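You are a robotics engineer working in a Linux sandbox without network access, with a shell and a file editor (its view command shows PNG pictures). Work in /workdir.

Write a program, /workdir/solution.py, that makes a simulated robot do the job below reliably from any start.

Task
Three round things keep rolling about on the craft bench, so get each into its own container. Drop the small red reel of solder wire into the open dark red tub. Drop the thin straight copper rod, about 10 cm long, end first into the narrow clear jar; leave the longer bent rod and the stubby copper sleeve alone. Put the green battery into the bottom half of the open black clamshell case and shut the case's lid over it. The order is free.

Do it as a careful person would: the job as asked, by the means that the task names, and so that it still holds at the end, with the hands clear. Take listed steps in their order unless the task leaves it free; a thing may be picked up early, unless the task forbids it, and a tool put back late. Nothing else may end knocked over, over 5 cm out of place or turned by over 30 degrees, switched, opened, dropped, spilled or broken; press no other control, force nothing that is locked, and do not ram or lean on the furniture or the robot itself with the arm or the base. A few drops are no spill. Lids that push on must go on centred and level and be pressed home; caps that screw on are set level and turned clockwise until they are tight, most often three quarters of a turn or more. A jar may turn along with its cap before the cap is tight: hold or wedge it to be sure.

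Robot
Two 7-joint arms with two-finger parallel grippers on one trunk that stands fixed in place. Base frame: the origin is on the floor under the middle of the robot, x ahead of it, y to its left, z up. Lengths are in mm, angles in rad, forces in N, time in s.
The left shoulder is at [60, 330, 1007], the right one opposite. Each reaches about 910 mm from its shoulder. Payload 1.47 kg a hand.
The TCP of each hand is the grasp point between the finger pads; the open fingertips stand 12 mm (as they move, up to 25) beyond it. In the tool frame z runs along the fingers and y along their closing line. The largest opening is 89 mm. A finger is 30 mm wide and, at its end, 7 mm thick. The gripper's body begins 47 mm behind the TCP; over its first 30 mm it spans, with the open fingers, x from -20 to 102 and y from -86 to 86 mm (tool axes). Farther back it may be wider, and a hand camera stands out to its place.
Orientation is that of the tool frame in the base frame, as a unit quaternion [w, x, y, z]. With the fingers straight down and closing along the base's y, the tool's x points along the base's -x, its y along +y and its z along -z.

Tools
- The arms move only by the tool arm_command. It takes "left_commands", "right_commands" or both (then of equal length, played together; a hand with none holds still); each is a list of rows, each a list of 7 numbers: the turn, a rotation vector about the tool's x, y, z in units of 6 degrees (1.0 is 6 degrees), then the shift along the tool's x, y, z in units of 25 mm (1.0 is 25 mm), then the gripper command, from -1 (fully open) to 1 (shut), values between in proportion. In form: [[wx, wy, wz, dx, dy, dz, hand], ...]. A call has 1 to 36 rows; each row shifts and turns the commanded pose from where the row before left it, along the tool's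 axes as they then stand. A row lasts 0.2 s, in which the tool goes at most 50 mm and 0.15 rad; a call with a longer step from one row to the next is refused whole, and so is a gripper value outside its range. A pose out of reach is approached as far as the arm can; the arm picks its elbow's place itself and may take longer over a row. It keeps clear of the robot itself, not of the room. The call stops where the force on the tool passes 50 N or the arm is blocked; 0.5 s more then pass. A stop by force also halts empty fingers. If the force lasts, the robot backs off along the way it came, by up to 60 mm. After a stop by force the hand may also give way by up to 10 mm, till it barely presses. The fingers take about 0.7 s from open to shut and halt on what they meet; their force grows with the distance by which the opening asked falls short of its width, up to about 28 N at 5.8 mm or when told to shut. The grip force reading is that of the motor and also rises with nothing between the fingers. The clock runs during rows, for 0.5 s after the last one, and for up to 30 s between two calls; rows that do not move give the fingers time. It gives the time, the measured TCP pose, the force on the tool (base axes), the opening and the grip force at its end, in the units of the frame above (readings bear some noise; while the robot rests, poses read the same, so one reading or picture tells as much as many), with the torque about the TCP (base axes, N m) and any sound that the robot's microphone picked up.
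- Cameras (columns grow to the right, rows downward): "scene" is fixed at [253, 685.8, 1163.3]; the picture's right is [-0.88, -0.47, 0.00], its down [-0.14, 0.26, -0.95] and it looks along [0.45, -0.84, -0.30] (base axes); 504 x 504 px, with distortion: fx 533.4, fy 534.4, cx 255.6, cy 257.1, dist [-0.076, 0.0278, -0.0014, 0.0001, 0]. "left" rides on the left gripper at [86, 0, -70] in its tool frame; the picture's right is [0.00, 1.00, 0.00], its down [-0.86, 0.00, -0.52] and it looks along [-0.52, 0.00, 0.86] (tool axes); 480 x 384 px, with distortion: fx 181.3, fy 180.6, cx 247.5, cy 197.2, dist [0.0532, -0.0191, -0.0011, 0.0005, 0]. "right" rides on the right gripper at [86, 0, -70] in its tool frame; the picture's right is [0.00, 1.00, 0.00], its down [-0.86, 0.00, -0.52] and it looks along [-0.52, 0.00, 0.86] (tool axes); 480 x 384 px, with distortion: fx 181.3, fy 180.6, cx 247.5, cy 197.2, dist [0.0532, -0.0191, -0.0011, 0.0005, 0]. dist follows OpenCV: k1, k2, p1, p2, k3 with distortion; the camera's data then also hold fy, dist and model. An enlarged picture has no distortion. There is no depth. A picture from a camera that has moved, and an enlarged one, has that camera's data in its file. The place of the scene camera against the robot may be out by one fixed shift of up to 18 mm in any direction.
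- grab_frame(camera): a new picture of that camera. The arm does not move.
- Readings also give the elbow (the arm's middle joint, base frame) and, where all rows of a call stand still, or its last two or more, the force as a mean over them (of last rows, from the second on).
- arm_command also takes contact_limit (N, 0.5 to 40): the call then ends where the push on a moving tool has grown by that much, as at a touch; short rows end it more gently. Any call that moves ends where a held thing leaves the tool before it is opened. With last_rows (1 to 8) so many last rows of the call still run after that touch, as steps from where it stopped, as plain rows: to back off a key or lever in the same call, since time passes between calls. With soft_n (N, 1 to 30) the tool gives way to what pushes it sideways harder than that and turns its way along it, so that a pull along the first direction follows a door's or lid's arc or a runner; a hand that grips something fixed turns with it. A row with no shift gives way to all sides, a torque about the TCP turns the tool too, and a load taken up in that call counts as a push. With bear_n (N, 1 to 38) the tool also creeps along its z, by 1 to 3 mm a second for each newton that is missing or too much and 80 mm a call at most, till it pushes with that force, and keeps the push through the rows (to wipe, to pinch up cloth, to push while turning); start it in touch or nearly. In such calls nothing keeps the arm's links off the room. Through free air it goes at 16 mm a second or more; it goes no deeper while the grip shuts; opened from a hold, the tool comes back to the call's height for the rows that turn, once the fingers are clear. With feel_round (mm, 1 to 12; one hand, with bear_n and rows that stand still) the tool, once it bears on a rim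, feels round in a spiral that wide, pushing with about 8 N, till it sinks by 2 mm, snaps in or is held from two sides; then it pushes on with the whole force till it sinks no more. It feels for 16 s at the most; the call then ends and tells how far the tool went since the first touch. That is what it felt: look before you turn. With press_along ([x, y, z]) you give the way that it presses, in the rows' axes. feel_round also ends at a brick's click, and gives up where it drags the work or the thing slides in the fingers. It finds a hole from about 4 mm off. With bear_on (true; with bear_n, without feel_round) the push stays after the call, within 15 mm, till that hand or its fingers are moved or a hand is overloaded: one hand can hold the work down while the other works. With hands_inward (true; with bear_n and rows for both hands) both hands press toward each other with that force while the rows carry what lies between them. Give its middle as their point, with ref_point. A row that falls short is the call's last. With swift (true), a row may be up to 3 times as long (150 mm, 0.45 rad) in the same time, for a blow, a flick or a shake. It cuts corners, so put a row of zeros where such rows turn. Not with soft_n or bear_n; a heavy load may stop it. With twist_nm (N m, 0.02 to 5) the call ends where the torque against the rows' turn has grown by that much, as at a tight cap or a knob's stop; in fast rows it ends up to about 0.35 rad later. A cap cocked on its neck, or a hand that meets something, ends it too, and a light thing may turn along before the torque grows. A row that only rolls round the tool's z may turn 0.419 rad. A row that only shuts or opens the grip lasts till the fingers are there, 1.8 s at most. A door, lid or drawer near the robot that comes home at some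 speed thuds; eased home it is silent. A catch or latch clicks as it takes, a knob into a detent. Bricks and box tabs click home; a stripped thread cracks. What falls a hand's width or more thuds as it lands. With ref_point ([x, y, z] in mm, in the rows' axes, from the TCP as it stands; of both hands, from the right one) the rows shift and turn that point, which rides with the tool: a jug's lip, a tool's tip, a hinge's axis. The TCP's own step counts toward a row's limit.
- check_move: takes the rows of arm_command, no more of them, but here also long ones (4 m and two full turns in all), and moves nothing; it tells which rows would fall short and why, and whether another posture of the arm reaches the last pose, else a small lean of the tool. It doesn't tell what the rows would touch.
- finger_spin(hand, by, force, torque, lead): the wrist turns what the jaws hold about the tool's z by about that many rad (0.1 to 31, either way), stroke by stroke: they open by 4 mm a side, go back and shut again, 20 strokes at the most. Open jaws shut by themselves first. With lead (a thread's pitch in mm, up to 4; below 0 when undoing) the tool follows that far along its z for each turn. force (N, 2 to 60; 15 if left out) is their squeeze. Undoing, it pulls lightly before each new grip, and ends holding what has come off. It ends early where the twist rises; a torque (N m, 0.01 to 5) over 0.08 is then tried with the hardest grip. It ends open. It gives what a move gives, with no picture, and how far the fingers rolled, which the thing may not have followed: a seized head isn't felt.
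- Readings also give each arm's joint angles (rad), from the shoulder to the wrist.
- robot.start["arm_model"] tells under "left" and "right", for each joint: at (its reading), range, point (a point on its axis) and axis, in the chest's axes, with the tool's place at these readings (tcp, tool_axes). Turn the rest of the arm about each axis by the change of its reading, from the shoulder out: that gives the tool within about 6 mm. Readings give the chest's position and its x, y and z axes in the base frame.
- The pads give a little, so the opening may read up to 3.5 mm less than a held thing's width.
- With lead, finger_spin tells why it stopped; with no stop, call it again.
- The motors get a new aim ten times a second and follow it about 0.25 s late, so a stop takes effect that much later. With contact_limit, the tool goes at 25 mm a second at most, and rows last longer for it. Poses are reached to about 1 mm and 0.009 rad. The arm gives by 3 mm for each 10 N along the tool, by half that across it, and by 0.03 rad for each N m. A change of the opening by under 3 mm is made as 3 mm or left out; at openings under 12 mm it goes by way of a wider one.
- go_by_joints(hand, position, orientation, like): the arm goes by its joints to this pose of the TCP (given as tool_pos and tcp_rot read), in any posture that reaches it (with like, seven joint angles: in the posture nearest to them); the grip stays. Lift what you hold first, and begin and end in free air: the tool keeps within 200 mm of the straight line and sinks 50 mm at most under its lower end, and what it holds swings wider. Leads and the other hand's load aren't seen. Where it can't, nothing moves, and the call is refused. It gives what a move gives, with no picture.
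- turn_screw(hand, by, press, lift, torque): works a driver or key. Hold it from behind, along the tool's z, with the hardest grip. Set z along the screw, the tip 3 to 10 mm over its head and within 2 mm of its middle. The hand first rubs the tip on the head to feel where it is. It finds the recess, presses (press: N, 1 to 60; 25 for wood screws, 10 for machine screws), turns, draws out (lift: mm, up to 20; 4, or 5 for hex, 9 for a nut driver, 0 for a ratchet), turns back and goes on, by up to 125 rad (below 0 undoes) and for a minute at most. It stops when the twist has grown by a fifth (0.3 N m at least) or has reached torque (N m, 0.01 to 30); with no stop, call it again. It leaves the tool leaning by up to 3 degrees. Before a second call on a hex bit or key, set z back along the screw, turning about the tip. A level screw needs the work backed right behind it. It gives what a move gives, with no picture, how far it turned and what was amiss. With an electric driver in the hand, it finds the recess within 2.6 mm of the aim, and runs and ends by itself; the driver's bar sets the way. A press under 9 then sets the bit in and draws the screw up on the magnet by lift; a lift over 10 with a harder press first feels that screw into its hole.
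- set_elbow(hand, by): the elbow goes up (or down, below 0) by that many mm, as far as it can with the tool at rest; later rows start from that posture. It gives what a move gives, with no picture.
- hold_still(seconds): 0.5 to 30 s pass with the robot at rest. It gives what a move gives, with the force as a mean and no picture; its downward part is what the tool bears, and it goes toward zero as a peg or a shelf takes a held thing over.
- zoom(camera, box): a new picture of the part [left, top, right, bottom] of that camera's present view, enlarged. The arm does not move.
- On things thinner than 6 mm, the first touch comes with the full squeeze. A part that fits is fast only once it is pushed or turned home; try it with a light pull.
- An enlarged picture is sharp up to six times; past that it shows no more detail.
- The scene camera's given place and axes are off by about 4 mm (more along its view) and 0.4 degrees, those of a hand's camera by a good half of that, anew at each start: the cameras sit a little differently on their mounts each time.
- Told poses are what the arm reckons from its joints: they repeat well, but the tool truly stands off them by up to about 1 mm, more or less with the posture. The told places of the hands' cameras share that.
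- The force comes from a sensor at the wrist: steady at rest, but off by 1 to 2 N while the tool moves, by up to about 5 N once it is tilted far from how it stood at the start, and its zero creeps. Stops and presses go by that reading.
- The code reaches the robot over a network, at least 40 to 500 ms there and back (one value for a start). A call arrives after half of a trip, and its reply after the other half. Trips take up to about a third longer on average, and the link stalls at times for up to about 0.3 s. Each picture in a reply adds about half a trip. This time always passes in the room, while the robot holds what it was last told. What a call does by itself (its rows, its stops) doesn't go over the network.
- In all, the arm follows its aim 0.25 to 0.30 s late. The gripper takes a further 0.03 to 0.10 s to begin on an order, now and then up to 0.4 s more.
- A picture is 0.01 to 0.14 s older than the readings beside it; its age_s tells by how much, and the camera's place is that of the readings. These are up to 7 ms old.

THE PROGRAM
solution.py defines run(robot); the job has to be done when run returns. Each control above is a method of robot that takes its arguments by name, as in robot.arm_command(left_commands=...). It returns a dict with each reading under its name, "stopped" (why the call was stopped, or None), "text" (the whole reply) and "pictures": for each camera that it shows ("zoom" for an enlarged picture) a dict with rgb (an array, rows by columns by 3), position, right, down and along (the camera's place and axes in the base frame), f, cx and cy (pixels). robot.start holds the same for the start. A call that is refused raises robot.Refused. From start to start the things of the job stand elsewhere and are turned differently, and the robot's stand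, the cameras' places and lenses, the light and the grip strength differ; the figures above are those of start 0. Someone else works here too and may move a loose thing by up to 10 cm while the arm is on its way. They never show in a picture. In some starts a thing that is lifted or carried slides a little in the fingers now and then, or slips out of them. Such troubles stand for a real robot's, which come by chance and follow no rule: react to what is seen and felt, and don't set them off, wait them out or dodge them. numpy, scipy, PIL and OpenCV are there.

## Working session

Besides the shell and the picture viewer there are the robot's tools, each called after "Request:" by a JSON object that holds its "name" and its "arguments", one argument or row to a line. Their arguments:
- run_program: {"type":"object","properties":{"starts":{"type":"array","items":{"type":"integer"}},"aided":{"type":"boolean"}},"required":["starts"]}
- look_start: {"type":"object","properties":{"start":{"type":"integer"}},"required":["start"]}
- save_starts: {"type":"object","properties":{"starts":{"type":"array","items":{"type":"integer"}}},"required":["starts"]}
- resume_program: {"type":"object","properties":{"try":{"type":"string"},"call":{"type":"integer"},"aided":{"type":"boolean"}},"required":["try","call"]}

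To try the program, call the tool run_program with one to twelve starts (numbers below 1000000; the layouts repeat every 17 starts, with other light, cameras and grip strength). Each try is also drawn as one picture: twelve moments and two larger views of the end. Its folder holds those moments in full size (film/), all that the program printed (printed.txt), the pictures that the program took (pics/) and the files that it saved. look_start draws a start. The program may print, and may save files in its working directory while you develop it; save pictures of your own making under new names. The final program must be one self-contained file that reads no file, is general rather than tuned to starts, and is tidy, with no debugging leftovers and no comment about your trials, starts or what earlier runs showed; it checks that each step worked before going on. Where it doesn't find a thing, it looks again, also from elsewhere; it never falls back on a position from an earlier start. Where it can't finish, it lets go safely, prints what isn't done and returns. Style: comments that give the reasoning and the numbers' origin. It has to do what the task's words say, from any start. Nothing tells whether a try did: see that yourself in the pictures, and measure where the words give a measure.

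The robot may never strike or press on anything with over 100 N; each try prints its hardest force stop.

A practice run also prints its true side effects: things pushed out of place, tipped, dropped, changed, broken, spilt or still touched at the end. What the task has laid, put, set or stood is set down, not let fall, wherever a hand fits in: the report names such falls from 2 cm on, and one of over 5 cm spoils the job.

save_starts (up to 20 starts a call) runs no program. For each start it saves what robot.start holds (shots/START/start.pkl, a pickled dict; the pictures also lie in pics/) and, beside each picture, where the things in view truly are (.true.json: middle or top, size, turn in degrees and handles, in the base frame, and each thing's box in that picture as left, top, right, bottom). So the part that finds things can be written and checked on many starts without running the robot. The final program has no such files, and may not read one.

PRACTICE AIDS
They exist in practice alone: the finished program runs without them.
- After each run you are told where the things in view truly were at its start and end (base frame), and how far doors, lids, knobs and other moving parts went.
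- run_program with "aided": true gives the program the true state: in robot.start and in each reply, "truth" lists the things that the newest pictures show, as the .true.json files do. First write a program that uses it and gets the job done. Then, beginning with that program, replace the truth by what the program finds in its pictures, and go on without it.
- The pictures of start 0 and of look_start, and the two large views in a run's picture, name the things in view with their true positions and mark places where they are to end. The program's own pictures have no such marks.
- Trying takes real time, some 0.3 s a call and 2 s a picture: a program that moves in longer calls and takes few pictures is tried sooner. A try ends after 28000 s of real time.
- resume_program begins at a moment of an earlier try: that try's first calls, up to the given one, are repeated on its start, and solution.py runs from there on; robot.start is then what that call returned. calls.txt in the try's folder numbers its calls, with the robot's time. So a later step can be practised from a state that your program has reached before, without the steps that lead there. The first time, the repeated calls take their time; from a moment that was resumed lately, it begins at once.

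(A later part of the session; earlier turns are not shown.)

Request:
{"name": "run_program", "arguments": {
  "starts": [7001,7002,7003,7004,7005,7006,7007,7008,7009,7010,7011,7012]
}}

```text
start 7001: the program ran to its end; ended at 271 s after 159 calls; force stops 0; side effects: none; picture: runs/050_start7001/film.png
truly, at the start (base frame, mm): solder wire reel middle [659.0, 5.0, 739.0], turned -180.0 degrees; dark red tub middle [790.0, 200.0, 767.0], turned -180.0 degrees; rechargeable battery middle [660.0, 140.0, 732.0], turned -180.0 degrees; shell case top [796.0, -86.0, 727.0], turned -162.0 degrees; short copper rod middle [730.0, 65.0, 728.0], turned -180.0 degrees; clear parts jar middle [850.0, 70.0, 771.0], turned -180.0 degrees; clamshell case lid middle [821.0, -163.0, 809.0], turned to 95.0 degrees (shut 0.0, open 95.0); copper sleeve middle [680.0, -240.0, 729.0], turned -180.0 degrees
truly, at the end (base frame, mm): solder wire reel middle [801.0, 204.0, 743.0], turned -164.0 degrees; dark red tub middle [791.0, 200.0, 767.0], turned -179.0 degrees; rechargeable battery middle [791.0, -80.0, 734.0], turned 157.0 degrees; short copper rod middle [853.0, 75.0, 779.0], turned -145.0 degrees; clear parts jar middle [850.0, 70.0, 771.0], turned 180.0 degrees; clamshell case lid middle [796.0, -85.0, 779.0], turned to -0.0 degrees (shut 0.0, open 95.0); copper sleeve middle [680.0, -240.0, 729.0], turned -180.0 degrees; pliers middle [748.0, -352.0, 731.0], turned -175.0 degrees; black clamshell case middle [796.0, -86.0, 739.0], turned -162.0 degrees; cross screwdriver middle [720.0, -450.0, 738.0], turned -176.0 degrees
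truly, parts that move: clamshell case lid turns from 0 (shut) to 95 (open) degrees: 95 at the start, -0 to 95 on the way, -0 at the end
Starting over: the battery slipped out of the fingers

start 7002: the program ran to its end; ended at 228 s after 135 calls; force stops 0; side effects: none; picture: runs/050_start7002/film.png
truly, at the start (base frame, mm): solder wire reel middle [659.0, -45.0, 739.0], turned 180.0 degrees; dark red tub middle [790.0, 150.0, 767.0], turned 180.0 degrees; rechargeable battery middle [660.0, 90.0, 732.0], turned 180.0 degrees; shell case top [796.0, -136.0, 727.0], turned -162.0 degrees; short copper rod middle [730.0, 15.0, 728.0], turned 180.0 degrees; clear parts jar middle [850.0, 20.0, 771.0], turned 180.0 degrees; clamshell case lid middle [820.0, -214.0, 809.0], turned to 95.0 degrees (shut 0.0, open 95.0); copper sleeve middle [680.0, -290.0, 729.0], turned 180.0 degrees
truly, at the end (base frame, mm): solder wire reel middle [798.0, 152.0, 743.0], turned -164.0 degrees; dark red tub middle [791.0, 151.0, 767.0], turned -179.0 degrees; rechargeable battery middle [796.0, -133.0, 734.0], turned 155.0 degrees; shell case top [796.0, -136.0, 727.0], turned -162.0 degrees; short copper rod middle [851.0, 13.0, 779.0], turned -100.0 degrees; clear parts jar middle [850.0, 20.0, 771.0], turned 180.0 degrees; clamshell case lid middle [796.0, -135.0, 779.0], turned to -0.0 degrees (shut 0.0, open 95.0); copper sleeve middle [680.0, -290.0, 729.0], turned 180.0 degrees; black clamshell case middle [796.0, -136.0, 739.0], turned -162.0 degrees; pliers middle [748.0, -403.0, 731.0], turned -175.0 degrees; grey bench mat middle [852.0, 253.0, 724.0], turned 180.0 degrees
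truly, parts that move: clamshell case lid turns from 0 (shut) to 95 (open) degrees: 95 at the start, -0 to 95 on the way, -0 at the end

start 7003: the program ran to its end; ended at 252 s after 137 calls; force stops 0; side effects: none; picture: runs/050_start7003/film.png
truly, at the start (base frame, mm): solder wire reel middle [659.0, 55.0, 739.0], turned 180.0 degrees; dark red tub middle [790.0, 250.0, 767.0], turned 180.0 degrees; rechargeable battery middle [660.0, 190.0, 732.0], turned 180.0 degrees; shell case top [796.0, -36.0, 727.0], turned -162.0 degrees; short copper rod middle [730.0, 115.0, 728.0], turned 180.0 degrees; clear parts jar middle [850.0, 120.0, 771.0], turned 180.0 degrees; clamshell case lid middle [821.0, -114.0, 809.0], turned to 95.0 degrees (shut 0.0, open 95.0)
truly, at the end (base frame, mm): solder wire reel middle [792.0, 253.0, 743.0], turned -159.0 degrees; dark red tub middle [790.0, 250.0, 767.0], turned 180.0 degrees; rechargeable battery middle [763.0, -41.0, 734.0], turned 154.0 degrees; shell case top [796.0, -36.0, 727.0], turned -162.0 degrees; short copper rod middle [854.0, 121.0, 779.0], turned -84.0 degrees; clear parts jar middle [850.0, 120.0, 771.0], turned 180.0 degrees; clamshell case lid middle [796.0, -35.0, 779.0], turned to -0.0 degrees (shut 0.0, open 95.0); copper sleeve middle [680.0, -190.0, 729.0], turned 180.0 degrees; pliers middle [748.0, -303.0, 731.0], turned -175.0 degrees; cross screwdriver middle [720.0, -400.0, 738.0], turned -176.0 degrees; black clamshell case middle [796.0, -36.0, 739.0], turned -162.0 degrees
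truly, parts that move: clamshell case lid turns from 0 (shut) to 95 (open) degrees: 95 at the start, -0 to 95 on the way, -0 at the end

start 7004: the program ran to its end; ended at 345 s after 186 calls; force stops 0; side effects: none; picture: runs/050_start7004/film.png
truly, at the start (base frame, mm): solder wire reel middle [609.0, -45.0, 739.0], turned 180.0 degrees; dark red tub middle [740.0, 150.0, 767.0], turned 180.0 degrees; rechargeable battery middle [610.0, 90.0, 732.0], turned 180.0 degrees; shell case top [746.0, -136.0, 727.0], turned -162.0 degrees; short copper rod middle [680.0, 15.0, 728.0], turned 180.0 degrees; clear parts jar middle [800.0, 20.0, 771.0], turned 180.0 degrees; clamshell case lid middle [770.0, -214.0, 809.0], turned to 95.0 degrees (shut 0.0, open 95.0)
truly, at the end (base frame, mm): solder wire reel middle [748.0, 150.0, 743.0], turned -165.0 degrees; dark red tub middle [741.0, 150.0, 767.0], turned -179.0 degrees; rechargeable battery middle [713.0, -140.0, 734.0], turned 109.0 degrees; short copper rod middle [804.0, 22.0, 779.0], turned 66.0 degrees; clear parts jar middle [805.0, 19.0, 771.0], turned 179.0 degrees; clamshell case lid middle [746.0, -135.0, 779.0], turned to -0.0 degrees (shut 0.0, open 95.0); copper sleeve middle [630.0, -290.0, 729.0], turned 180.0 degrees; black clamshell case middle [746.0, -136.0, 739.0], turned -162.0 degrees; pliers middle [698.0, -403.0, 731.0], turned -175.0 degrees; grey bench mat middle [802.0, 253.0, 724.0], turned 180.0 degrees; cross screwdriver middle [670.0, -500.0, 738.0], turned -176.0 degrees; bent copper rod middle [839.0, 293.0, 727.0], turned 176.0 degrees
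truly, parts that move: clamshell case lid turns from 0 (shut) to 95 (open) degrees: 95 at the start, -0 to 95 on the way, -0 at the end
Starting over: the fingers missed the battery
Starting over: the rod slipped out of the fingers

start 7005: the program ran to its end; ended at 212 s after 135 calls; force stops 0; side effects: none; picture: runs/050_start7005/film.png
truly, at the start (base frame, mm): solder wire reel middle [609.0, -95.0, 739.0], turned 180.0 degrees; dark red tub middle [740.0, 100.0, 767.0], turned 180.0 degrees; rechargeable battery middle [610.0, 40.0, 732.0], turned 180.0 degrees; shell case top [746.0, -186.0, 727.0], turned -162.0 degrees; short copper rod middle [680.0, -35.0, 728.0], turned 180.0 degrees; clear parts jar middle [800.0, -30.0, 771.0], turned 180.0 degrees; clamshell case lid middle [770.0, -264.0, 809.0], turned to 95.0 degrees (shut 0.0, open 95.0); copper sleeve middle [630.0, -340.0, 729.0], turned 180.0 degrees
truly, at the end (base frame, mm): solder wire reel middle [750.0, 100.0, 743.0], turned -160.0 degrees; dark red tub middle [740.0, 100.0, 767.0], turned -180.0 degrees; rechargeable battery middle [745.0, -185.0, 734.0], turned -128.0 degrees; shell case top [746.0, -186.0, 727.0], turned -162.0 degrees; short copper rod middle [808.0, -32.0, 779.0], turned -43.0 degrees; clear parts jar middle [800.0, -30.0, 771.0], turned 180.0 degrees; clamshell case lid middle [746.0, -185.0, 779.0], turned to -0.0 degrees (shut 0.0, open 95.0); copper sleeve middle [630.0, -340.0, 729.0], turned 180.0 degrees; black clamshell case middle [746.0, -186.0, 739.0], turned -162.0 degrees; grey bench mat middle [802.0, 203.0, 724.0], turned 180.0 degrees; pliers middle [698.0, -453.0, 731.0], turned -175.0 degrees; 45 mm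 steel nail middle [725.0, 433.0, 728.0], turned 150.0 degrees; bent copper rod middle [839.0, 243.0, 727.0], turned 176.0 degrees
truly, parts that move: clamshell case lid turns from 0 (shut) to 95 (open) degrees: 95 at the start, -0 to 95 on the way, -0 at the end

start 7006: the program ran to its end; ended at 274 s after 135 calls; force stops 0; side effects: none; picture: runs/050_start7006/film.png
truly, at the start (base frame, mm): solder wire reel middle [609.0, -45.0, 739.0], turned 180.0 degrees; dark red tub middle [740.0, 150.0, 767.0], turned 180.0 degrees; rechargeable battery middle [610.0, 90.0, 732.0], turned 180.0 degrees; shell case top [746.0, -136.0, 727.0], turned -162.0 degrees; short copper rod middle [680.0, 15.0, 728.0], turned 180.0 degrees; clear parts jar middle [800.0, 20.0, 771.0], turned 180.0 degrees; clamshell case lid middle [770.0, -214.0, 809.0], turned to 95.0 degrees (shut 0.0, open 95.0); copper sleeve middle [630.0, -290.0, 729.0], turned 180.0 degrees
truly, at the end (base frame, mm): solder wire reel middle [737.0, 149.0, 743.0], turned -131.0 degrees; dark red tub middle [742.0, 147.0, 767.0], turned 177.0 degrees; rechargeable battery middle [740.0, -137.0, 734.0], turned -124.0 degrees; shell case top [746.0, -136.0, 727.0], turned -162.0 degrees; short copper rod middle [807.0, 16.0, 779.0], turned -6.0 degrees; clear parts jar middle [800.0, 20.0, 771.0], turned 180.0 degrees; clamshell case lid middle [746.0, -135.0, 779.0], turned to -0.0 degrees (shut 0.0, open 95.0); copper sleeve middle [630.0, -290.0, 729.0], turned 180.0 degrees; black clamshell case middle [746.0, -136.0, 739.0], turned -162.0 degrees; pliers middle [698.0, -403.0, 731.0], turned -175.0 degrees; grey bench mat middle [802.0, 253.0, 724.0],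 turned 180.0 degrees; cross screwdriver middle [670.0, -500.0, 738.0], turned -176.0 degrees; bent copper rod middle [839.0, 293.0, 727.0], turned 176.0 degrees
truly, parts that move: clamshell case lid turns from 0 (shut) to 95 (open) degrees: 95 at the start, -0 to 95 on the way, -0 at the end

start 7007: the program ran to its end; ended at 246 s after 135 calls; force stops 0; side effects: none; picture: runs/050_start7007/film.png
truly, at the start (base frame, mm): solder wire reel middle [609.0, -45.0, 739.0], turned 180.0 degrees; dark red tub middle [740.0, 150.0, 767.0], turned 180.0 degrees; rechargeable battery middle [610.0, 90.0, 732.0], turned 180.0 degrees; shell case top [746.0, -136.0, 727.0], turned -162.0 degrees; short copper rod middle [680.0, 15.0, 728.0], turned 180.0 degrees; clear parts jar middle [800.0, 20.0, 771.0], turned 180.0 degrees; clamshell case lid middle [770.0, -214.0, 809.0], turned to 95.0 degrees (shut 0.0, open 95.0)
truly, at the end (base frame, mm): solder wire reel middle [742.0, 150.0, 743.0], turned -159.0 degrees; dark red tub middle [742.0, 150.0, 767.0], turned -178.0 degrees; rechargeable battery middle [747.0, -138.0, 734.0], turned -124.0 degrees; short copper rod middle [802.0, 12.0, 779.0], turned -93.0 degrees; clear parts jar middle [800.0, 20.0, 771.0], turned 180.0 degrees; clamshell case lid middle [746.0, -135.0, 779.0], turned to -0.0 degrees (shut 0.0, open 95.0); copper sleeve middle [630.0, -290.0, 729.0], turned 180.0 degrees; black clamshell case middle [746.0, -136.0, 739.0], turned -162.0 degrees; pliers middle [698.0, -403.0, 731.0], turned -175.0 degrees; grey bench mat middle [802.0, 253.0, 724.0], turned 180.0 degrees; cross screwdriver middle [670.0, -500.0, 738.0], turned -176.0 degrees; bent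 copper rod middle [839.0, 293.0, 727.0], turned 176.0 degrees
truly, parts that move: clamshell case lid turns from 0 (shut) to 95 (open) degrees: 95 at the start, -0 to 95 on the way, -0 at the end

start 7008: the program ran to its end; ended at 317 s after 179 calls; force stops 0; side effects: none; picture: runs/050_start7008/film.png
truly, at the start (base frame, mm): solder wire reel middle [609.0, -45.0, 739.0], turned -180.0 degrees; dark red tub middle [740.0, 150.0, 767.0], turned -180.0 degrees; rechargeable battery middle [610.0, 90.0, 732.0], turned -180.0 degrees; shell case top [746.0, -136.0, 727.0], turned -162.0 degrees; short copper rod middle [680.0, 15.0, 728.0], turned -180.0 degrees; clear parts jar middle [800.0, 20.0, 771.0], turned -180.0 degrees; clamshell case lid middle [771.0, -213.0, 809.0], turned to 95.0 degrees (shut 0.0, open 95.0)
truly, at the end (base frame, mm): solder wire reel middle [747.0, 147.0, 743.0], turned -167.0 degrees; dark red tub middle [740.0, 149.0, 767.0], turned 180.0 degrees; rechargeable battery middle [742.0, -143.0, 734.0], turned -124.0 degrees; short copper rod middle [799.0, 18.0, 779.0], turned -102.0 degrees; clear parts jar middle [800.0, 20.0, 771.0], turned -180.0 degrees; clamshell case lid middle [746.0, -135.0, 779.0], turned to -0.0 degrees (shut 0.0, open 95.0); copper sleeve middle [630.0, -290.0, 729.0], turned -180.0 degrees; black clamshell case middle [746.0, -136.0, 739.0], turned -162.0 degrees; pliers middle [698.0, -402.0, 731.0], turned -175.0 degrees; grey bench mat middle [802.0, 253.0, 724.0], turned -180.0 degrees; cross screwdriver middle [670.0, -500.0, 738.0], turned -176.0 degrees; bent copper rod middle [839.0, 294.0, 727.0], turned 176.0 degrees
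truly, parts that move: clamshell case lid turns from 0 (shut) to 95 (open) degrees: 95 at the start, -0 to 95 on the way, -0 at the end
Starting over: the reel slipped out of the fingers
Starting over: the battery slipped out of the fingers

start 7009: the program ran to its end; ended at 254 s after 135 calls; force stops 0; side effects: none; picture: runs/050_start7009/film.png
truly, at the start (base frame, mm): solder wire reel middle [609.0, -45.0, 739.0], turned 180.0 degrees; dark red tub middle [740.0, 150.0, 767.0], turned 180.0 degrees; rechargeable battery middle [610.0, 90.0, 732.0], turned 180.0 degrees; shell case top [746.0, -136.0, 727.0], turned -162.0 degrees; short copper rod middle [680.0, 15.0, 728.0], turned 180.0 degrees; clear parts jar middle [800.0, 20.0, 771.0], turned 180.0 degrees; clamshell case lid middle [770.0, -214.0, 809.0], turned to 95.0 degrees (shut 0.0, open 95.0); copper sleeve middle [630.0, -290.0, 729.0], turned 180.0 degrees; black clamshell case middle [746.0, -136.0, 739.0], turned -162.0 degrees
truly, at the end (base frame, mm): solder wire reel middle [729.0, 150.0, 743.0], turned -133.0 degrees; dark red tub middle [740.0, 149.0, 767.0], turned 179.0 degrees; rechargeable battery middle [743.0, -137.0, 734.0], turned -124.0 degrees; shell case top [746.0, -136.0, 727.0], turned -162.0 degrees; short copper rod middle [800.0, 21.0, 779.0], turned -128.0 degrees; clear parts jar middle [800.0, 20.0, 771.0], turned 180.0 degrees; clamshell case lid middle [746.0, -135.0, 779.0], turned to -0.0 degrees (shut 0.0, open 95.0); copper sleeve middle [630.0, -290.0, 729.0], turned 180.0 degrees; black clamshell case middle [746.0, -136.0, 739.0], turned -162.0 degrees; pliers middle [698.0, -403.0, 731.0], turned -175.0 degrees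; grey bench mat middle [802.0, 253.0, 724.0], turned 180.0 degrees; cross screwdriver middle [670.0, -500.0, 738.0], turned -176.0 degrees; bent copper rod middle [839.0, 293.0, 727.0], turned 176.0 degrees
truly, parts that move: clamshell case lid turns from 0 (shut) to 95 (open) degrees: 95 at the start, -0 to 95 on the way, -0 at the end

start 7010: the program ran to its end; ended at 223 s after 135 calls; force stops 0; side effects: none; picture: runs/050_start7010/film.png
truly, at the start (base frame, mm): solder wire reel middle [609.0, -45.0, 739.0], turned 180.0 degrees; dark red tub middle [740.0, 150.0, 767.0], turned 180.0 degrees; rechargeable battery middle [610.0, 90.0, 732.0], turned 180.0 degrees; shell case top [746.0, -136.0, 727.0], turned -162.0 degrees; short copper rod middle [680.0, 15.0, 728.0], turned 180.0 degrees; clear parts jar middle [800.0, 20.0, 771.0], turned 180.0 degrees; clamshell case lid middle [770.0, -214.0, 809.0], turned to 95.0 degrees (shut 0.0, open 95.0); copper sleeve middle [630.0, -290.0, 729.0], turned 180.0 degrees
truly, at the end (base frame, mm): solder wire reel middle [738.0, 147.0, 743.0], turned -131.0 degrees; dark red tub middle [740.0, 149.0, 767.0], turned 179.0 degrees; rechargeable battery middle [742.0, -138.0, 734.0], turned -124.0 degrees; shell case top [746.0, -136.0, 727.0], turned -162.0 degrees; short copper rod middle [809.0, 20.0, 779.0], turned -4.0 degrees; clear parts jar middle [800.0, 20.0, 771.0], turned 180.0 degrees; clamshell case lid middle [746.0, -135.0, 779.0], turned to -0.0 degrees (shut 0.0, open 95.0); copper sleeve middle [630.0, -290.0, 729.0], turned 180.0 degrees; black clamshell case middle [746.0, -136.0, 739.0], turned -162.0 degrees; pliers middle [698.0, -403.0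, 731.0], turned -175.0 degrees; grey bench mat middle [802.0, 253.0, 724.0], turned 180.0 degrees; cross screwdriver middle [670.0, -500.0, 738.0], turned -176.0 degrees; bent copper rod middle [839.0, 293.0, 727.0], turned 176.0 degrees
truly, parts that move: clamshell case lid turns from 0 (shut) to 95 (open) degrees: 95 at the start, -0 to 95 on the way, -0 at the end

start 7011: the program ran to its end; ended at 227 s after 135 calls; force stops 0; side effects: none; picture: runs/050_start7011/film.png
truly, at the start (base frame, mm): solder wire reel middle [609.0, -95.0, 739.0], turned 180.0 degrees; dark red tub middle [740.0, 100.0, 767.0], turned 180.0 degrees; rechargeable battery middle [610.0, 40.0, 732.0], turned 180.0 degrees; shell case top [746.0, -186.0, 727.0], turned -162.0 degrees; short copper rod middle [680.0, -35.0, 728.0], turned 180.0 degrees; clear parts jar middle [800.0, -30.0, 771.0], turned 180.0 degrees; clamshell case lid middle [770.0, -264.0, 809.0], turned to 95.0 degrees (shut 0.0, open 95.0)
truly, at the end (base frame, mm): solder wire reel middle [738.0, 101.0, 743.0], turned -168.0 degrees; dark red tub middle [740.0, 99.0, 767.0], turned 180.0 degrees; rechargeable battery middle [742.0, -188.0, 734.0], turned -128.0 degrees; short copper rod middle [804.0, -32.0, 779.0], turned -104.0 degrees; clear parts jar middle [800.0, -30.0, 771.0], turned 180.0 degrees; clamshell case lid middle [746.0, -185.0, 779.0], turned to -0.0 degrees (shut 0.0, open 95.0); copper sleeve middle [630.0, -340.0, 729.0], turned 180.0 degrees; black clamshell case middle [746.0, -186.0, 739.0], turned -162.0 degrees; grey bench mat middle [802.0, 203.0, 724.0], turned 180.0 degrees; pliers middle [698.0, -453.0, 731.0], turned -175.0 degrees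; 45 mm steel nail middle [725.0, 433.0, 728.0], turned 150.0 degrees; bent copper rod middle [839.0, 243.0, 727.0], turned 176.0 degrees
truly, parts that move: clamshell case lid turns from 0 (shut) to 95 (open) degrees: 95 at the start, -0 to 95 on the way, -0 at the end

start 7012: the program ran to its end; ended at 265 s after 157 calls; force stops 0; side effects: none; picture: runs/050_start7012/film.png
truly, at the start (base frame, mm): solder wire reel middle [609.0, -45.0, 739.0], turned 180.0 degrees; dark red tub middle [740.0, 150.0, 767.0], turned 180.0 degrees; rechargeable battery middle [610.0, 90.0, 732.0], turned 180.0 degrees; shell case top [746.0, -136.0, 727.0], turned -162.0 degrees; short copper rod middle [680.0, 15.0, 728.0], turned 180.0 degrees; clear parts jar middle [800.0, 20.0, 771.0], turned 180.0 degrees; clamshell case lid middle [770.0, -214.0, 809.0], turned to 95.0 degrees (shut 0.0, open 95.0)
truly, at the end (base frame, mm): solder wire reel middle [752.0, 148.0, 743.0], turned -143.0 degrees; dark red tub middle [740.0, 149.0, 767.0], turned 179.0 degrees; rechargeable battery middle [744.0, -140.0, 734.0], turned -125.0 degrees; short copper rod middle [794.0, 23.0, 779.0], turned 167.0 degrees; clear parts jar middle [800.0, 20.0, 771.0], turned 180.0 degrees; clamshell case lid middle [746.0, -135.0, 779.0], turned to -0.0 degrees (shut 0.0, open 95.0); copper sleeve middle [630.0, -290.0, 729.0], turned 180.0 degrees; black clamshell case middle [746.0, -136.0, 739.0], turned -162.0 degrees; pliers middle [698.0, -403.0, 731.0], turned -175.0 degrees; grey bench mat middle [802.0, 253.0, 724.0], turned 180.0 degrees; cross screwdriver middle [670.0, -500.0, 738.0], turned -176.0 degrees; bent copper rod middle [839.0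, 293.0, 727.0], turned 176.0 degrees
truly, parts that move: clamshell case lid turns from 0 (shut) to 95 (open) degrees: 95 at the start, -0 to 95 on the way, -0 at the end
Starting over: the reel slipped out of the fingers
```

View /workdir/runs/050_start7004/film.png

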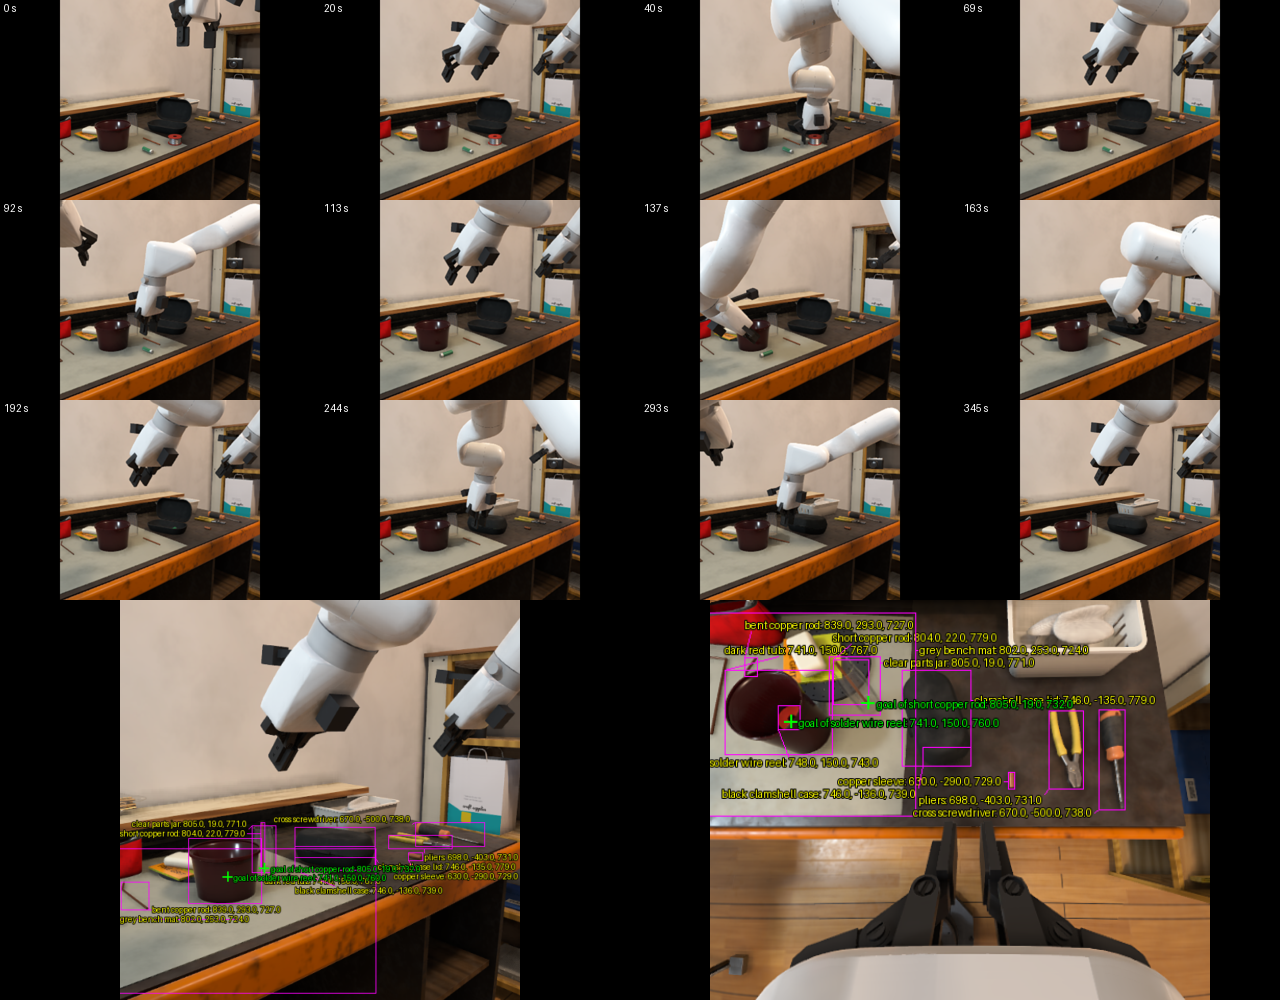

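Request:
{"name": "run_program", "arguments": {
  "starts": [7013,7014,7015,7016,7017,7018,7019,7020,7021,7022,7023,7024]
}}

```text
start 7013: the program ran to its end; ended at 321 s after 183 calls; force stops 0; side effects: none; picture: runs/051_start7013/film.png
truly, at the start (base frame, mm): solder wire reel middle [659.0, -95.0, 739.0], turned 180.0 degrees; dark red tub middle [790.0, 100.0, 767.0], turned 180.0 degrees; rechargeable battery middle [660.0, 40.0, 732.0], turned 180.0 degrees; shell case top [796.0, -186.0, 727.0], turned -162.0 degrees; short copper rod middle [730.0, -35.0, 728.0], turned 180.0 degrees; clear parts jar middle [850.0, -30.0, 771.0], turned 180.0 degrees; clamshell case lid middle [820.0, -264.0, 809.0], turned to 95.0 degrees (shut 0.0, open 95.0); copper sleeve middle [680.0, -340.0, 729.0], turned 180.0 degrees
truly, at the end (base frame, mm): solder wire reel middle [800.0, 100.0, 743.0], turned -162.0 degrees; dark red tub middle [792.0, 100.0, 767.0], turned -178.0 degrees; rechargeable battery middle [790.0, -186.0, 734.0], turned -128.0 degrees; short copper rod middle [852.0, -27.0, 779.0], turned 11.0 degrees; clear parts jar middle [850.0, -30.0, 771.0], turned 180.0 degrees; clamshell case lid middle [796.0, -185.0, 779.0], turned to -0.0 degrees (shut 0.0, open 95.0); copper sleeve middle [680.0, -340.0, 729.0], turned 180.0 degrees; black clamshell case middle [796.0, -186.0, 739.0], turned -162.0 degrees; grey bench mat middle [852.0, 203.0, 724.0], turned 180.0 degrees; pliers middle [748.0, -453.0, 731.0], turned -175.0 degrees
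truly, parts that move: clamshell case lid turns from 0 (shut) to 95 (open) degrees: 95 at the start, -0 to 95 on the way, -0 at the end
Starting over: the rod slipped out of the fingers
Starting over: the fingers missed the rod

start 7014: the program ran to its end; ended at 314 s after 172 calls; force stops 0; side effects: none; picture: runs/051_start7014/film.png
truly, at the start (base frame, mm): solder wire reel middle [609.0, -45.0, 739.0], turned 180.0 degrees; dark red tub middle [740.0, 150.0, 767.0], turned 180.0 degrees; rechargeable battery middle [610.0, 90.0, 732.0], turned 180.0 degrees; shell case top [746.0, -136.0, 727.0], turned -162.0 degrees; short copper rod middle [680.0, 15.0, 728.0], turned 180.0 degrees; clear parts jar middle [800.0, 20.0, 771.0], turned 180.0 degrees; clamshell case lid middle [770.0, -214.0, 809.0], turned to 95.0 degrees (shut 0.0, open 95.0); copper sleeve middle [630.0, -290.0, 729.0], turned 180.0 degrees
truly, at the end (base frame, mm): solder wire reel middle [742.0, 145.0, 743.0], turned -169.0 degrees; dark red tub middle [740.0, 150.0, 767.0], turned -180.0 degrees; rechargeable battery middle [746.0, -134.0, 734.0], turned -124.0 degrees; short copper rod middle [802.0, 19.0, 779.0], turned -75.0 degrees; clear parts jar middle [800.0, 20.0, 771.0], turned 180.0 degrees; clamshell case lid middle [746.0, -135.0, 779.0], turned to -0.0 degrees (shut 0.0, open 95.0); copper sleeve middle [630.0, -290.0, 729.0], turned 180.0 degrees; black clamshell case middle [746.0, -136.0, 739.0], turned -162.0 degrees; pliers middle [698.0, -403.0, 731.0], turned -175.0 degrees; grey bench mat middle [802.0, 253.0, 724.0], turned 180.0 degrees; cross screwdriver middle [670.0, -500.0, 738.0], turned -176.0 degrees; bent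 copper rod middle [839.0, 293.0, 727.0], turned 176.0 degrees
truly, parts that move: clamshell case lid turns from 0 (shut) to 95 (open) degrees: 95 at the start, -0 to 95 on the way, -0 at the end
Starting over: the reel slipped out of the fingers
Starting over: the reel has moved

start 7015: the program ran to its end; ended at 269 s after 160 calls; force stops 0; side effects: none; picture: runs/051_start7015/film.png
truly, at the start (base frame, mm): solder wire reel middle [609.0, -45.0, 739.0], turned 180.0 degrees; dark red tub middle [740.0, 150.0, 767.0], turned 180.0 degrees; rechargeable battery middle [610.0, 90.0, 732.0], turned 180.0 degrees; shell case top [746.0, -136.0, 727.0], turned -162.0 degrees; short copper rod middle [680.0, 15.0, 728.0], turned 180.0 degrees; clear parts jar middle [800.0, 20.0, 771.0], turned 180.0 degrees; clamshell case lid middle [770.0, -214.0, 809.0], turned to 95.0 degrees (shut 0.0, open 95.0); copper sleeve middle [630.0, -290.0, 729.0], turned 180.0 degrees
truly, at the end (base frame, mm): solder wire reel middle [738.0, 150.0, 743.0], turned -162.0 degrees; dark red tub middle [740.0, 150.0, 767.0], turned -180.0 degrees; rechargeable battery middle [732.0, -136.0, 734.0], turned 146.0 degrees; shell case top [746.0, -136.0, 727.0], turned -162.0 degrees; short copper rod middle [809.0, 20.0, 779.0], turned 6.0 degrees; clear parts jar middle [800.0, 20.0, 771.0], turned 180.0 degrees; clamshell case lid middle [746.0, -135.0, 779.0], turned to -0.0 degrees (shut 0.0, open 95.0); copper sleeve middle [630.0, -290.0, 729.0], turned 180.0 degrees; black clamshell case middle [746.0, -136.0, 739.0], turned -162.0 degrees; pliers middle [698.0, -403.0, 731.0], turned -175.0 degrees; grey bench mat middle [802.0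, 253.0, 724.0], turned 180.0 degrees; cross screwdriver middle [670.0, -500.0, 738.0], turned -176.0 degrees; bent copper rod middle [839.0, 293.0, 727.0], turned 176.0 degrees
truly, parts that move: clamshell case lid turns from 0 (shut) to 95 (open) degrees: 95 at the start, -0 to 95 on the way, -0 at the end
Starting over: the fingers missed the battery

start 7016: the program ran to its end; ended at 214 s after 135 calls; force stops 0; side effects: none; picture: runs/051_start7016/film.png
truly, at the start (base frame, mm): solder wire reel middle [609.0, 5.0, 739.0], turned 180.0 degrees; dark red tub middle [740.0, 200.0, 767.0], turned 180.0 degrees; rechargeable battery middle [610.0, 140.0, 732.0], turned 180.0 degrees; shell case top [746.0, -86.0, 727.0], turned -162.0 degrees; short copper rod middle [680.0, 65.0, 728.0], turned 180.0 degrees; clear parts jar middle [800.0, 70.0, 771.0], turned 180.0 degrees; clamshell case lid middle [771.0, -164.0, 809.0], turned to 95.0 degrees (shut 0.0, open 95.0); copper sleeve middle [630.0, -240.0, 729.0], turned 180.0 degrees; pliers middle [698.0, -353.0, 731.0], turned -175.0 degrees
truly, at the end (base frame, mm): solder wire reel middle [722.0, 207.0, 743.0], turned -147.0 degrees; dark red tub middle [740.0, 199.0, 767.0], turned 180.0 degrees; rechargeable battery middle [741.0, -86.0, 734.0], turned 149.0 degrees; shell case top [746.0, -86.0, 727.0], turned -162.0 degrees; short copper rod middle [792.0, 71.0, 779.0], turned 177.0 degrees; clear parts jar middle [800.0, 70.0, 771.0], turned 180.0 degrees; clamshell case lid middle [746.0, -85.0, 779.0], turned to -0.0 degrees (shut 0.0, open 95.0); copper sleeve middle [630.0, -240.0, 729.0], turned 180.0 degrees; pliers middle [698.0, -353.0, 731.0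], turned -175.0 degrees; black clamshell case middle [746.0, -86.0, 739.0], turned -162.0 degrees; cross screwdriver middle [670.0, -450.0, 738.0], turned -176.0 degrees; grey bench mat middle [802.0, 303.0, 724.0], turned 180.0 degrees
truly, parts that move: clamshell case lid turns from 0 (shut) to 95 (open) degrees: 95 at the start, -0 to 95 on the way, -0 at the end

start 7017: the program ran to its end; ended at 225 s after 134 calls; force stops 0; side effects: none; picture: runs/051_start7017/film.png
truly, at the start (base frame, mm): solder wire reel middle [609.0, 55.0, 739.0], turned 180.0 degrees; dark red tub middle [740.0, 250.0, 767.0], turned 180.0 degrees; rechargeable battery middle [610.0, 190.0, 732.0], turned 180.0 degrees; shell case top [746.0, -36.0, 727.0], turned -162.0 degrees; short copper rod middle [680.0, 115.0, 728.0], turned 180.0 degrees; clear parts jar middle [800.0, 120.0, 771.0], turned 180.0 degrees; clamshell case lid middle [771.0, -114.0, 809.0], turned to 95.0 degrees (shut 0.0, open 95.0); copper sleeve middle [630.0, -190.0, 729.0], turned 180.0 degrees; pliers middle [698.0, -303.0, 731.0], turned -175.0 degrees
truly, at the end (base frame, mm): solder wire reel middle [743.0, 247.0, 743.0], turned -135.0 degrees; dark red tub middle [740.0, 249.0, 767.0], turned 180.0 degrees; rechargeable battery middle [740.0, -36.0, 734.0], turned 152.0 degrees; shell case top [746.0, -36.0, 727.0], turned -162.0 degrees; short copper rod middle [809.0, 119.0, 779.0], turned -9.0 degrees; clear parts jar middle [800.0, 120.0, 771.0], turned 180.0 degrees; clamshell case lid middle [746.0, -35.0, 779.0], turned to -0.0 degrees (shut 0.0, open 95.0); copper sleeve middle [630.0, -190.0, 729.0], turned 180.0 degrees; pliers middle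 [698.0, -303.0, 731.0], turned -175.0 degrees; cross screwdriver middle [670.0, -400.0, 738.0], turned -176.0 degrees; black clamshell case middle [746.0, -36.0, 739.0], turned -162.0 degrees; grey bench mat middle [802.0, 353.0, 724.0], turned 180.0 degrees
truly, parts that move: clamshell case lid turns from 0 (shut) to 95 (open) degrees: 95 at the start, -0 to 95 on the way, -0 at the end

start 7018: the program ran to its end; ended at 310 s after 188 calls; force stops 0; side effects: none; picture: runs/051_start7018/film.png
truly, at the start (base frame, mm): solder wire reel middle [659.0, 5.0, 739.0], turned 180.0 degrees; dark red tub middle [790.0, 200.0, 767.0], turned 180.0 degrees; rechargeable battery middle [660.0, 140.0, 732.0], turned 180.0 degrees; shell case top [796.0, -86.0, 727.0], turned -162.0 degrees; short copper rod middle [730.0, 65.0, 728.0], turned 180.0 degrees; clear parts jar middle [850.0, 70.0, 771.0], turned 180.0 degrees; clamshell case lid middle [821.0, -164.0, 809.0], turned to 95.0 degrees (shut 0.0, open 95.0); copper sleeve middle [680.0, -240.0, 729.0], turned 180.0 degrees
truly, at the end (base frame, mm): solder wire reel middle [796.0, 197.0, 743.0], turned -160.0 degrees; dark red tub middle [790.0, 200.0, 767.0], turned 180.0 degrees; rechargeable battery middle [789.0, -81.0, 734.0], turned 159.0 degrees; shell case top [796.0, -86.0, 727.0], turned -162.0 degrees; short copper rod middle [854.0, 72.0, 779.0], turned 145.0 degrees; clear parts jar middle [850.0, 70.0, 771.0], turned 180.0 degrees; clamshell case lid middle [796.0, -85.0, 779.0], turned to -0.0 degrees (shut 0.0, open 95.0); copper sleeve middle [680.0, -240.0, 729.0], turned 180.0 degrees; pliers middle [748.0, -353.0, 731.0], turned -175.0 degrees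; black clamshell case middle [796.0, -86.0, 739.0], turned -162.0 degrees; cross screwdriver middle [720.0, -450.0, 738.0], turned -176.0 degrees
truly, parts that move: clamshell case lid turns from 0 (shut) to 95 (open) degrees: 95 at the start, -0 to 95 on the way, -0 at the end
Starting over: the fingers missed the rod

start 7019: the program ran to its end; ended at 245 s after 135 calls; force stops 0; side effects: none; picture: runs/051_start7019/film.png
truly, at the start (base frame, mm): solder wire reel middle [659.0, -45.0, 739.0], turned -180.0 degrees; dark red tub middle [790.0, 150.0, 767.0], turned -180.0 degrees; rechargeable battery middle [660.0, 90.0, 732.0], turned -180.0 degrees; shell case top [796.0, -136.0, 727.0], turned -162.0 degrees; short copper rod middle [730.0, 15.0, 728.0], turned -180.0 degrees; clear parts jar middle [850.0, 20.0, 771.0], turned -180.0 degrees; clamshell case lid middle [821.0, -213.0, 809.0], turned to 95.0 degrees (shut 0.0, open 95.0)
truly, at the end (base frame, mm): solder wire reel middle [796.0, 148.0, 743.0], turned -133.0 degrees; dark red tub middle [790.0, 150.0, 767.0], turned -180.0 degrees; rechargeable battery middle [792.0, -134.0, 734.0], turned 155.0 degrees; short copper rod middle [853.0, 22.0, 779.0], turned -92.0 degrees; clear parts jar middle [850.0, 20.0, 771.0], turned -180.0 degrees; clamshell case lid middle [796.0, -135.0, 779.0], turned to -0.0 degrees (shut 0.0, open 95.0); copper sleeve middle [680.0, -290.0, 729.0], turned -180.0 degrees; black clamshell case middle [796.0, -136.0, 739.0], turned -162.0 degrees; pliers middle [748.0, -402.0, 731.0], turned -175.0 degrees; grey bench mat middle [852.0, 253.0, 724.0], turned -180.0 degrees
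truly, parts that move: clamshell case lid turns from 0 (shut) to 95 (open) degrees: 95 at the start, -0 to 95 on the way, -0 at the end

start 7020: the program ran to its end; ended at 263 s after 164 calls; force stops 0; side effects: none; picture: runs/051_start7020/film.png
truly, at the start (base frame, mm): solder wire reel middle [659.0, 55.0, 739.0], turned 180.0 degrees; dark red tub middle [790.0, 250.0, 767.0], turned 180.0 degrees; rechargeable battery middle [660.0, 190.0, 732.0], turned 180.0 degrees; shell case top [796.0, -36.0, 727.0], turned -162.0 degrees; short copper rod middle [730.0, 115.0, 728.0], turned 180.0 degrees; clear parts jar middle [850.0, 120.0, 771.0], turned 180.0 degrees; clamshell case lid middle [821.0, -114.0, 809.0], turned to 95.0 degrees (shut 0.0, open 95.0)
truly, at the end (base frame, mm): solder wire reel middle [796.0, 248.0, 743.0], turned -158.0 degrees; dark red tub middle [790.0, 250.0, 767.0], turned 180.0 degrees; rechargeable battery middle [754.0, -48.0, 734.0], turned 153.0 degrees; short copper rod middle [859.0, 120.0, 779.0], turned 10.0 degrees; clear parts jar middle [850.0, 120.0, 771.0], turned 180.0 degrees; clamshell case lid middle [796.0, -35.0, 779.0], turned to -0.0 degrees (shut 0.0, open 95.0); copper sleeve middle [680.0, -190.0, 729.0], turned 180.0 degrees; pliers middle [748.0, -303.0, 731.0], turned -175.0 degrees; cross screwdriver middle [720.0, -400.0, 738.0], turned -176.0 degrees; black clamshell case middle [796.0, -36.0, 739.0], turned -162.0 degrees
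truly, parts that move: clamshell case lid turns from 0 (shut) to 95 (open) degrees: 95 at the start, -0 to 95 on the way, -0 at the end
Starting over: the fingers missed the battery

start 7021: the program ran to its end; ended at 226 s after 135 calls; force stops 0; side effects: none; picture: runs/051_start7021/film.png
truly, at the start (base frame, mm): solder wire reel middle [609.0, -45.0, 739.0], turned -180.0 degrees; dark red tub middle [740.0, 150.0, 767.0], turned -180.0 degrees; rechargeable battery middle [610.0, 90.0, 732.0], turned -180.0 degrees; shell case top [746.0, -136.0, 727.0], turned -162.0 degrees; short copper rod middle [680.0, 15.0, 728.0], turned -180.0 degrees; clear parts jar middle [800.0, 20.0, 771.0], turned -180.0 degrees; clamshell case lid middle [771.0, -213.0, 809.0], turned to 95.0 degrees (shut 0.0, open 95.0)
truly, at the end (base frame, mm): solder wire reel middle [760.0, 152.0, 743.0], turned -161.0 degrees; dark red tub middle [741.0, 150.0, 767.0], turned -179.0 degrees; rechargeable battery middle [746.0, -138.0, 734.0], turned -124.0 degrees; shell case top [746.0, -136.0, 727.0], turned -162.0 degrees; short copper rod middle [801.0, 22.0, 779.0], turned -106.0 degrees; clear parts jar middle [800.0, 20.0, 771.0], turned 180.0 degrees; clamshell case lid middle [746.0, -135.0, 779.0], turned to -0.0 degrees (shut 0.0, open 95.0); copper sleeve middle [630.0, -290.0, 729.0], turned -180.0 degrees; black clamshell case middle [746.0, -136.0, 739.0], turned -162.0 degrees; pliers middle [698.0, -402.0, 731.0], turned -175.0 degrees; grey bench mat middle [802.0, 253.0, 724.0], turned -180.0 degrees; cross screwdriver middle [670.0, -500.0, 738.0], turned -176.0 degrees; bent copper rod middle [839.0, 294.0, 727.0], turned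 176.0 degrees
truly, parts that move: clamshell case lid turns from 0 (shut) to 95 (open) degrees: 95 at the start, -0 to 95 on the way, -0 at the end

start 7022: the program ran to its end; ended at 264 s after 136 calls; force stops 0; side effects: none; picture: runs/051_start7022/film.png
truly, at the start (base frame, mm): solder wire reel middle [609.0, -95.0, 739.0], turned 180.0 degrees; dark red tub middle [740.0, 100.0, 767.0], turned 180.0 degrees; rechargeable battery middle [610.0, 40.0, 732.0], turned 180.0 degrees; shell case top [746.0, -186.0, 727.0], turned -162.0 degrees; short copper rod middle [680.0, -35.0, 728.0], turned 180.0 degrees; clear parts jar middle [800.0, -30.0, 771.0], turned 180.0 degrees; clamshell case lid middle [770.0, -264.0, 809.0], turned to 95.0 degrees (shut 0.0, open 95.0); copper sleeve middle [630.0, -340.0, 729.0], turned 180.0 degrees
truly, at the end (base frame, mm): solder wire reel middle [754.0, 102.0, 743.0], turned -162.0 degrees; dark red tub middle [740.0, 100.0, 767.0], turned 179.0 degrees; rechargeable battery middle [746.0, -192.0, 734.0], turned -128.0 degrees; short copper rod middle [799.0, -31.0, 779.0], turned -49.0 degrees; clear parts jar middle [800.0, -30.0, 771.0], turned 180.0 degrees; clamshell case lid middle [746.0, -185.0, 779.0], turned to -0.0 degrees (shut 0.0, open 95.0); copper sleeve middle [630.0, -340.0, 729.0], turned 180.0 degrees; black clamshell case middle [746.0, -186.0, 739.0], turned -162.0 degrees; grey bench mat middle [802.0, 203.0, 724.0], turned 180.0 degrees; pliers middle [698.0, -453.0, 731.0], turned -175.0 degrees; bent copper rod middle [839.0, 243.0, 727.0], turned 176.0 degrees
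truly, parts that move: clamshell case lid turns from 0 (shut) to 95 (open) degrees: 95 at the start, -0 to 95 on the way, -0 at the end

start 7023: the program ran to its end; ended at 223 s after 135 calls; force stops 0; side effects: none; picture: runs/051_start7023/film.png
truly, at the start (base frame, mm): solder wire reel middle [609.0, -45.0, 739.0], turned 180.0 degrees; dark red tub middle [740.0, 150.0, 767.0], turned 180.0 degrees; rechargeable battery middle [610.0, 90.0, 732.0], turned 180.0 degrees; shell case top [746.0, -136.0, 727.0], turned -162.0 degrees; short copper rod middle [680.0, 15.0, 728.0], turned 180.0 degrees; clear parts jar middle [800.0, 20.0, 771.0], turned 180.0 degrees; clamshell case lid middle [770.0, -214.0, 809.0], turned to 95.0 degrees (shut 0.0, open 95.0); copper sleeve middle [630.0, -290.0, 729.0], turned 180.0 degrees
truly, at the end (base frame, mm): solder wire reel middle [747.0, 157.0, 743.0], turned -169.0 degrees; dark red tub middle [740.0, 150.0, 767.0], turned -180.0 degrees; rechargeable battery middle [745.0, -139.0, 734.0], turned -124.0 degrees; short copper rod middle [810.0, 20.0, 779.0], turned -8.0 degrees; clear parts jar middle [800.0, 20.0, 771.0], turned 180.0 degrees; clamshell case lid middle [746.0, -135.0, 779.0], turned to -0.0 degrees (shut 0.0, open 95.0); copper sleeve middle [630.0, -290.0, 729.0], turned 180.0 degrees; black clamshell case middle [746.0, -136.0, 739.0], turned -162.0 degrees; pliers middle [698.0, -403.0, 731.0], turned -175.0 degrees; grey bench mat middle [802.0, 253.0, 724.0], turned 180.0 degrees; cross screwdriver middle [670.0, -500.0, 738.0], turned -176.0 degrees; bent copper rod middle [839.0, 293.0, 727.0], turned 176.0 degrees
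truly, parts that move: clamshell case lid turns from 0 (shut) to 95 (open) degrees: 95 at the start, -0 to 95 on the way, -0 at the end

start 7024: the program ran to its end; ended at 263 s after 159 calls; force stops 0; side effects: none; picture: runs/051_start7024/film.png
truly, at the start (base frame, mm): solder wire reel middle [609.0, -45.0, 739.0], turned 180.0 degrees; dark red tub middle [740.0, 150.0, 767.0], turned 180.0 degrees; rechargeable battery middle [610.0, 90.0, 732.0], turned 180.0 degrees; shell case top [746.0, -136.0, 727.0], turned -162.0 degrees; short copper rod middle [680.0, 15.0, 728.0], turned 180.0 degrees; clear parts jar middle [800.0, 20.0, 771.0], turned 180.0 degrees; clamshell case lid middle [770.0, -214.0, 809.0], turned to 95.0 degrees (shut 0.0, open 95.0); copper sleeve middle [630.0, -290.0, 729.0], turned 180.0 degrees
truly, at the end (base frame, mm): solder wire reel middle [734.0, 149.0, 743.0], turned -162.0 degrees; dark red tub middle [741.0, 149.0, 767.0], turned 179.0 degrees; rechargeable battery middle [704.0, -146.0, 734.0], turned 145.0 degrees; short copper rod middle [800.0, 19.0, 779.0], turned -51.0 degrees; clear parts jar middle [800.0, 20.0, 771.0], turned 180.0 degrees; clamshell case lid middle [746.0, -135.0, 779.0], turned to -0.0 degrees (shut 0.0, open 95.0); copper sleeve middle [630.0, -290.0, 729.0], turned 180.0 degrees; black clamshell case middle [746.0, -136.0, 739.0], turned -162.0 degrees; pliers middle [698.0, -403.0, 731.0], turned -175.0 degrees; grey bench mat middle [802.0, 253.0, 724.0], turned 180.0 degrees; cross screwdriver middle [670.0, -500.0, 738.0], turned -176.0 degrees; bent copper rod middle [839.0, 293.0, 727.0], turned 176.0 degrees
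truly, parts that move: clamshell case lid turns from 0 (shut) to 95 (open) degrees: 95 at the start, -0 to 95 on the way, -0 at the end
Starting over: the battery slipped out of the fingers
```

```bash
cd /workdir && cmp solution.py dev/clean_v6.py && echo "solution.py is the tested file"; cat runs/050_*/printed.txt runs/051_*/printed.txt | sort | uniq -c; grep -n -i -E "truth|pickle|[^_]open\(|imwrite|\.save\(" solution.py
```

```text
solution.py is the tested file
      3 Starting over: the battery slipped out of the fingers
      3 Starting over: the fingers missed the battery
      2 Starting over: the fingers missed the rod
      1 Starting over: the reel has moved
      3 Starting over: the reel slipped out of the fingers
      2 Starting over: the rod slipped out of the fingers
```

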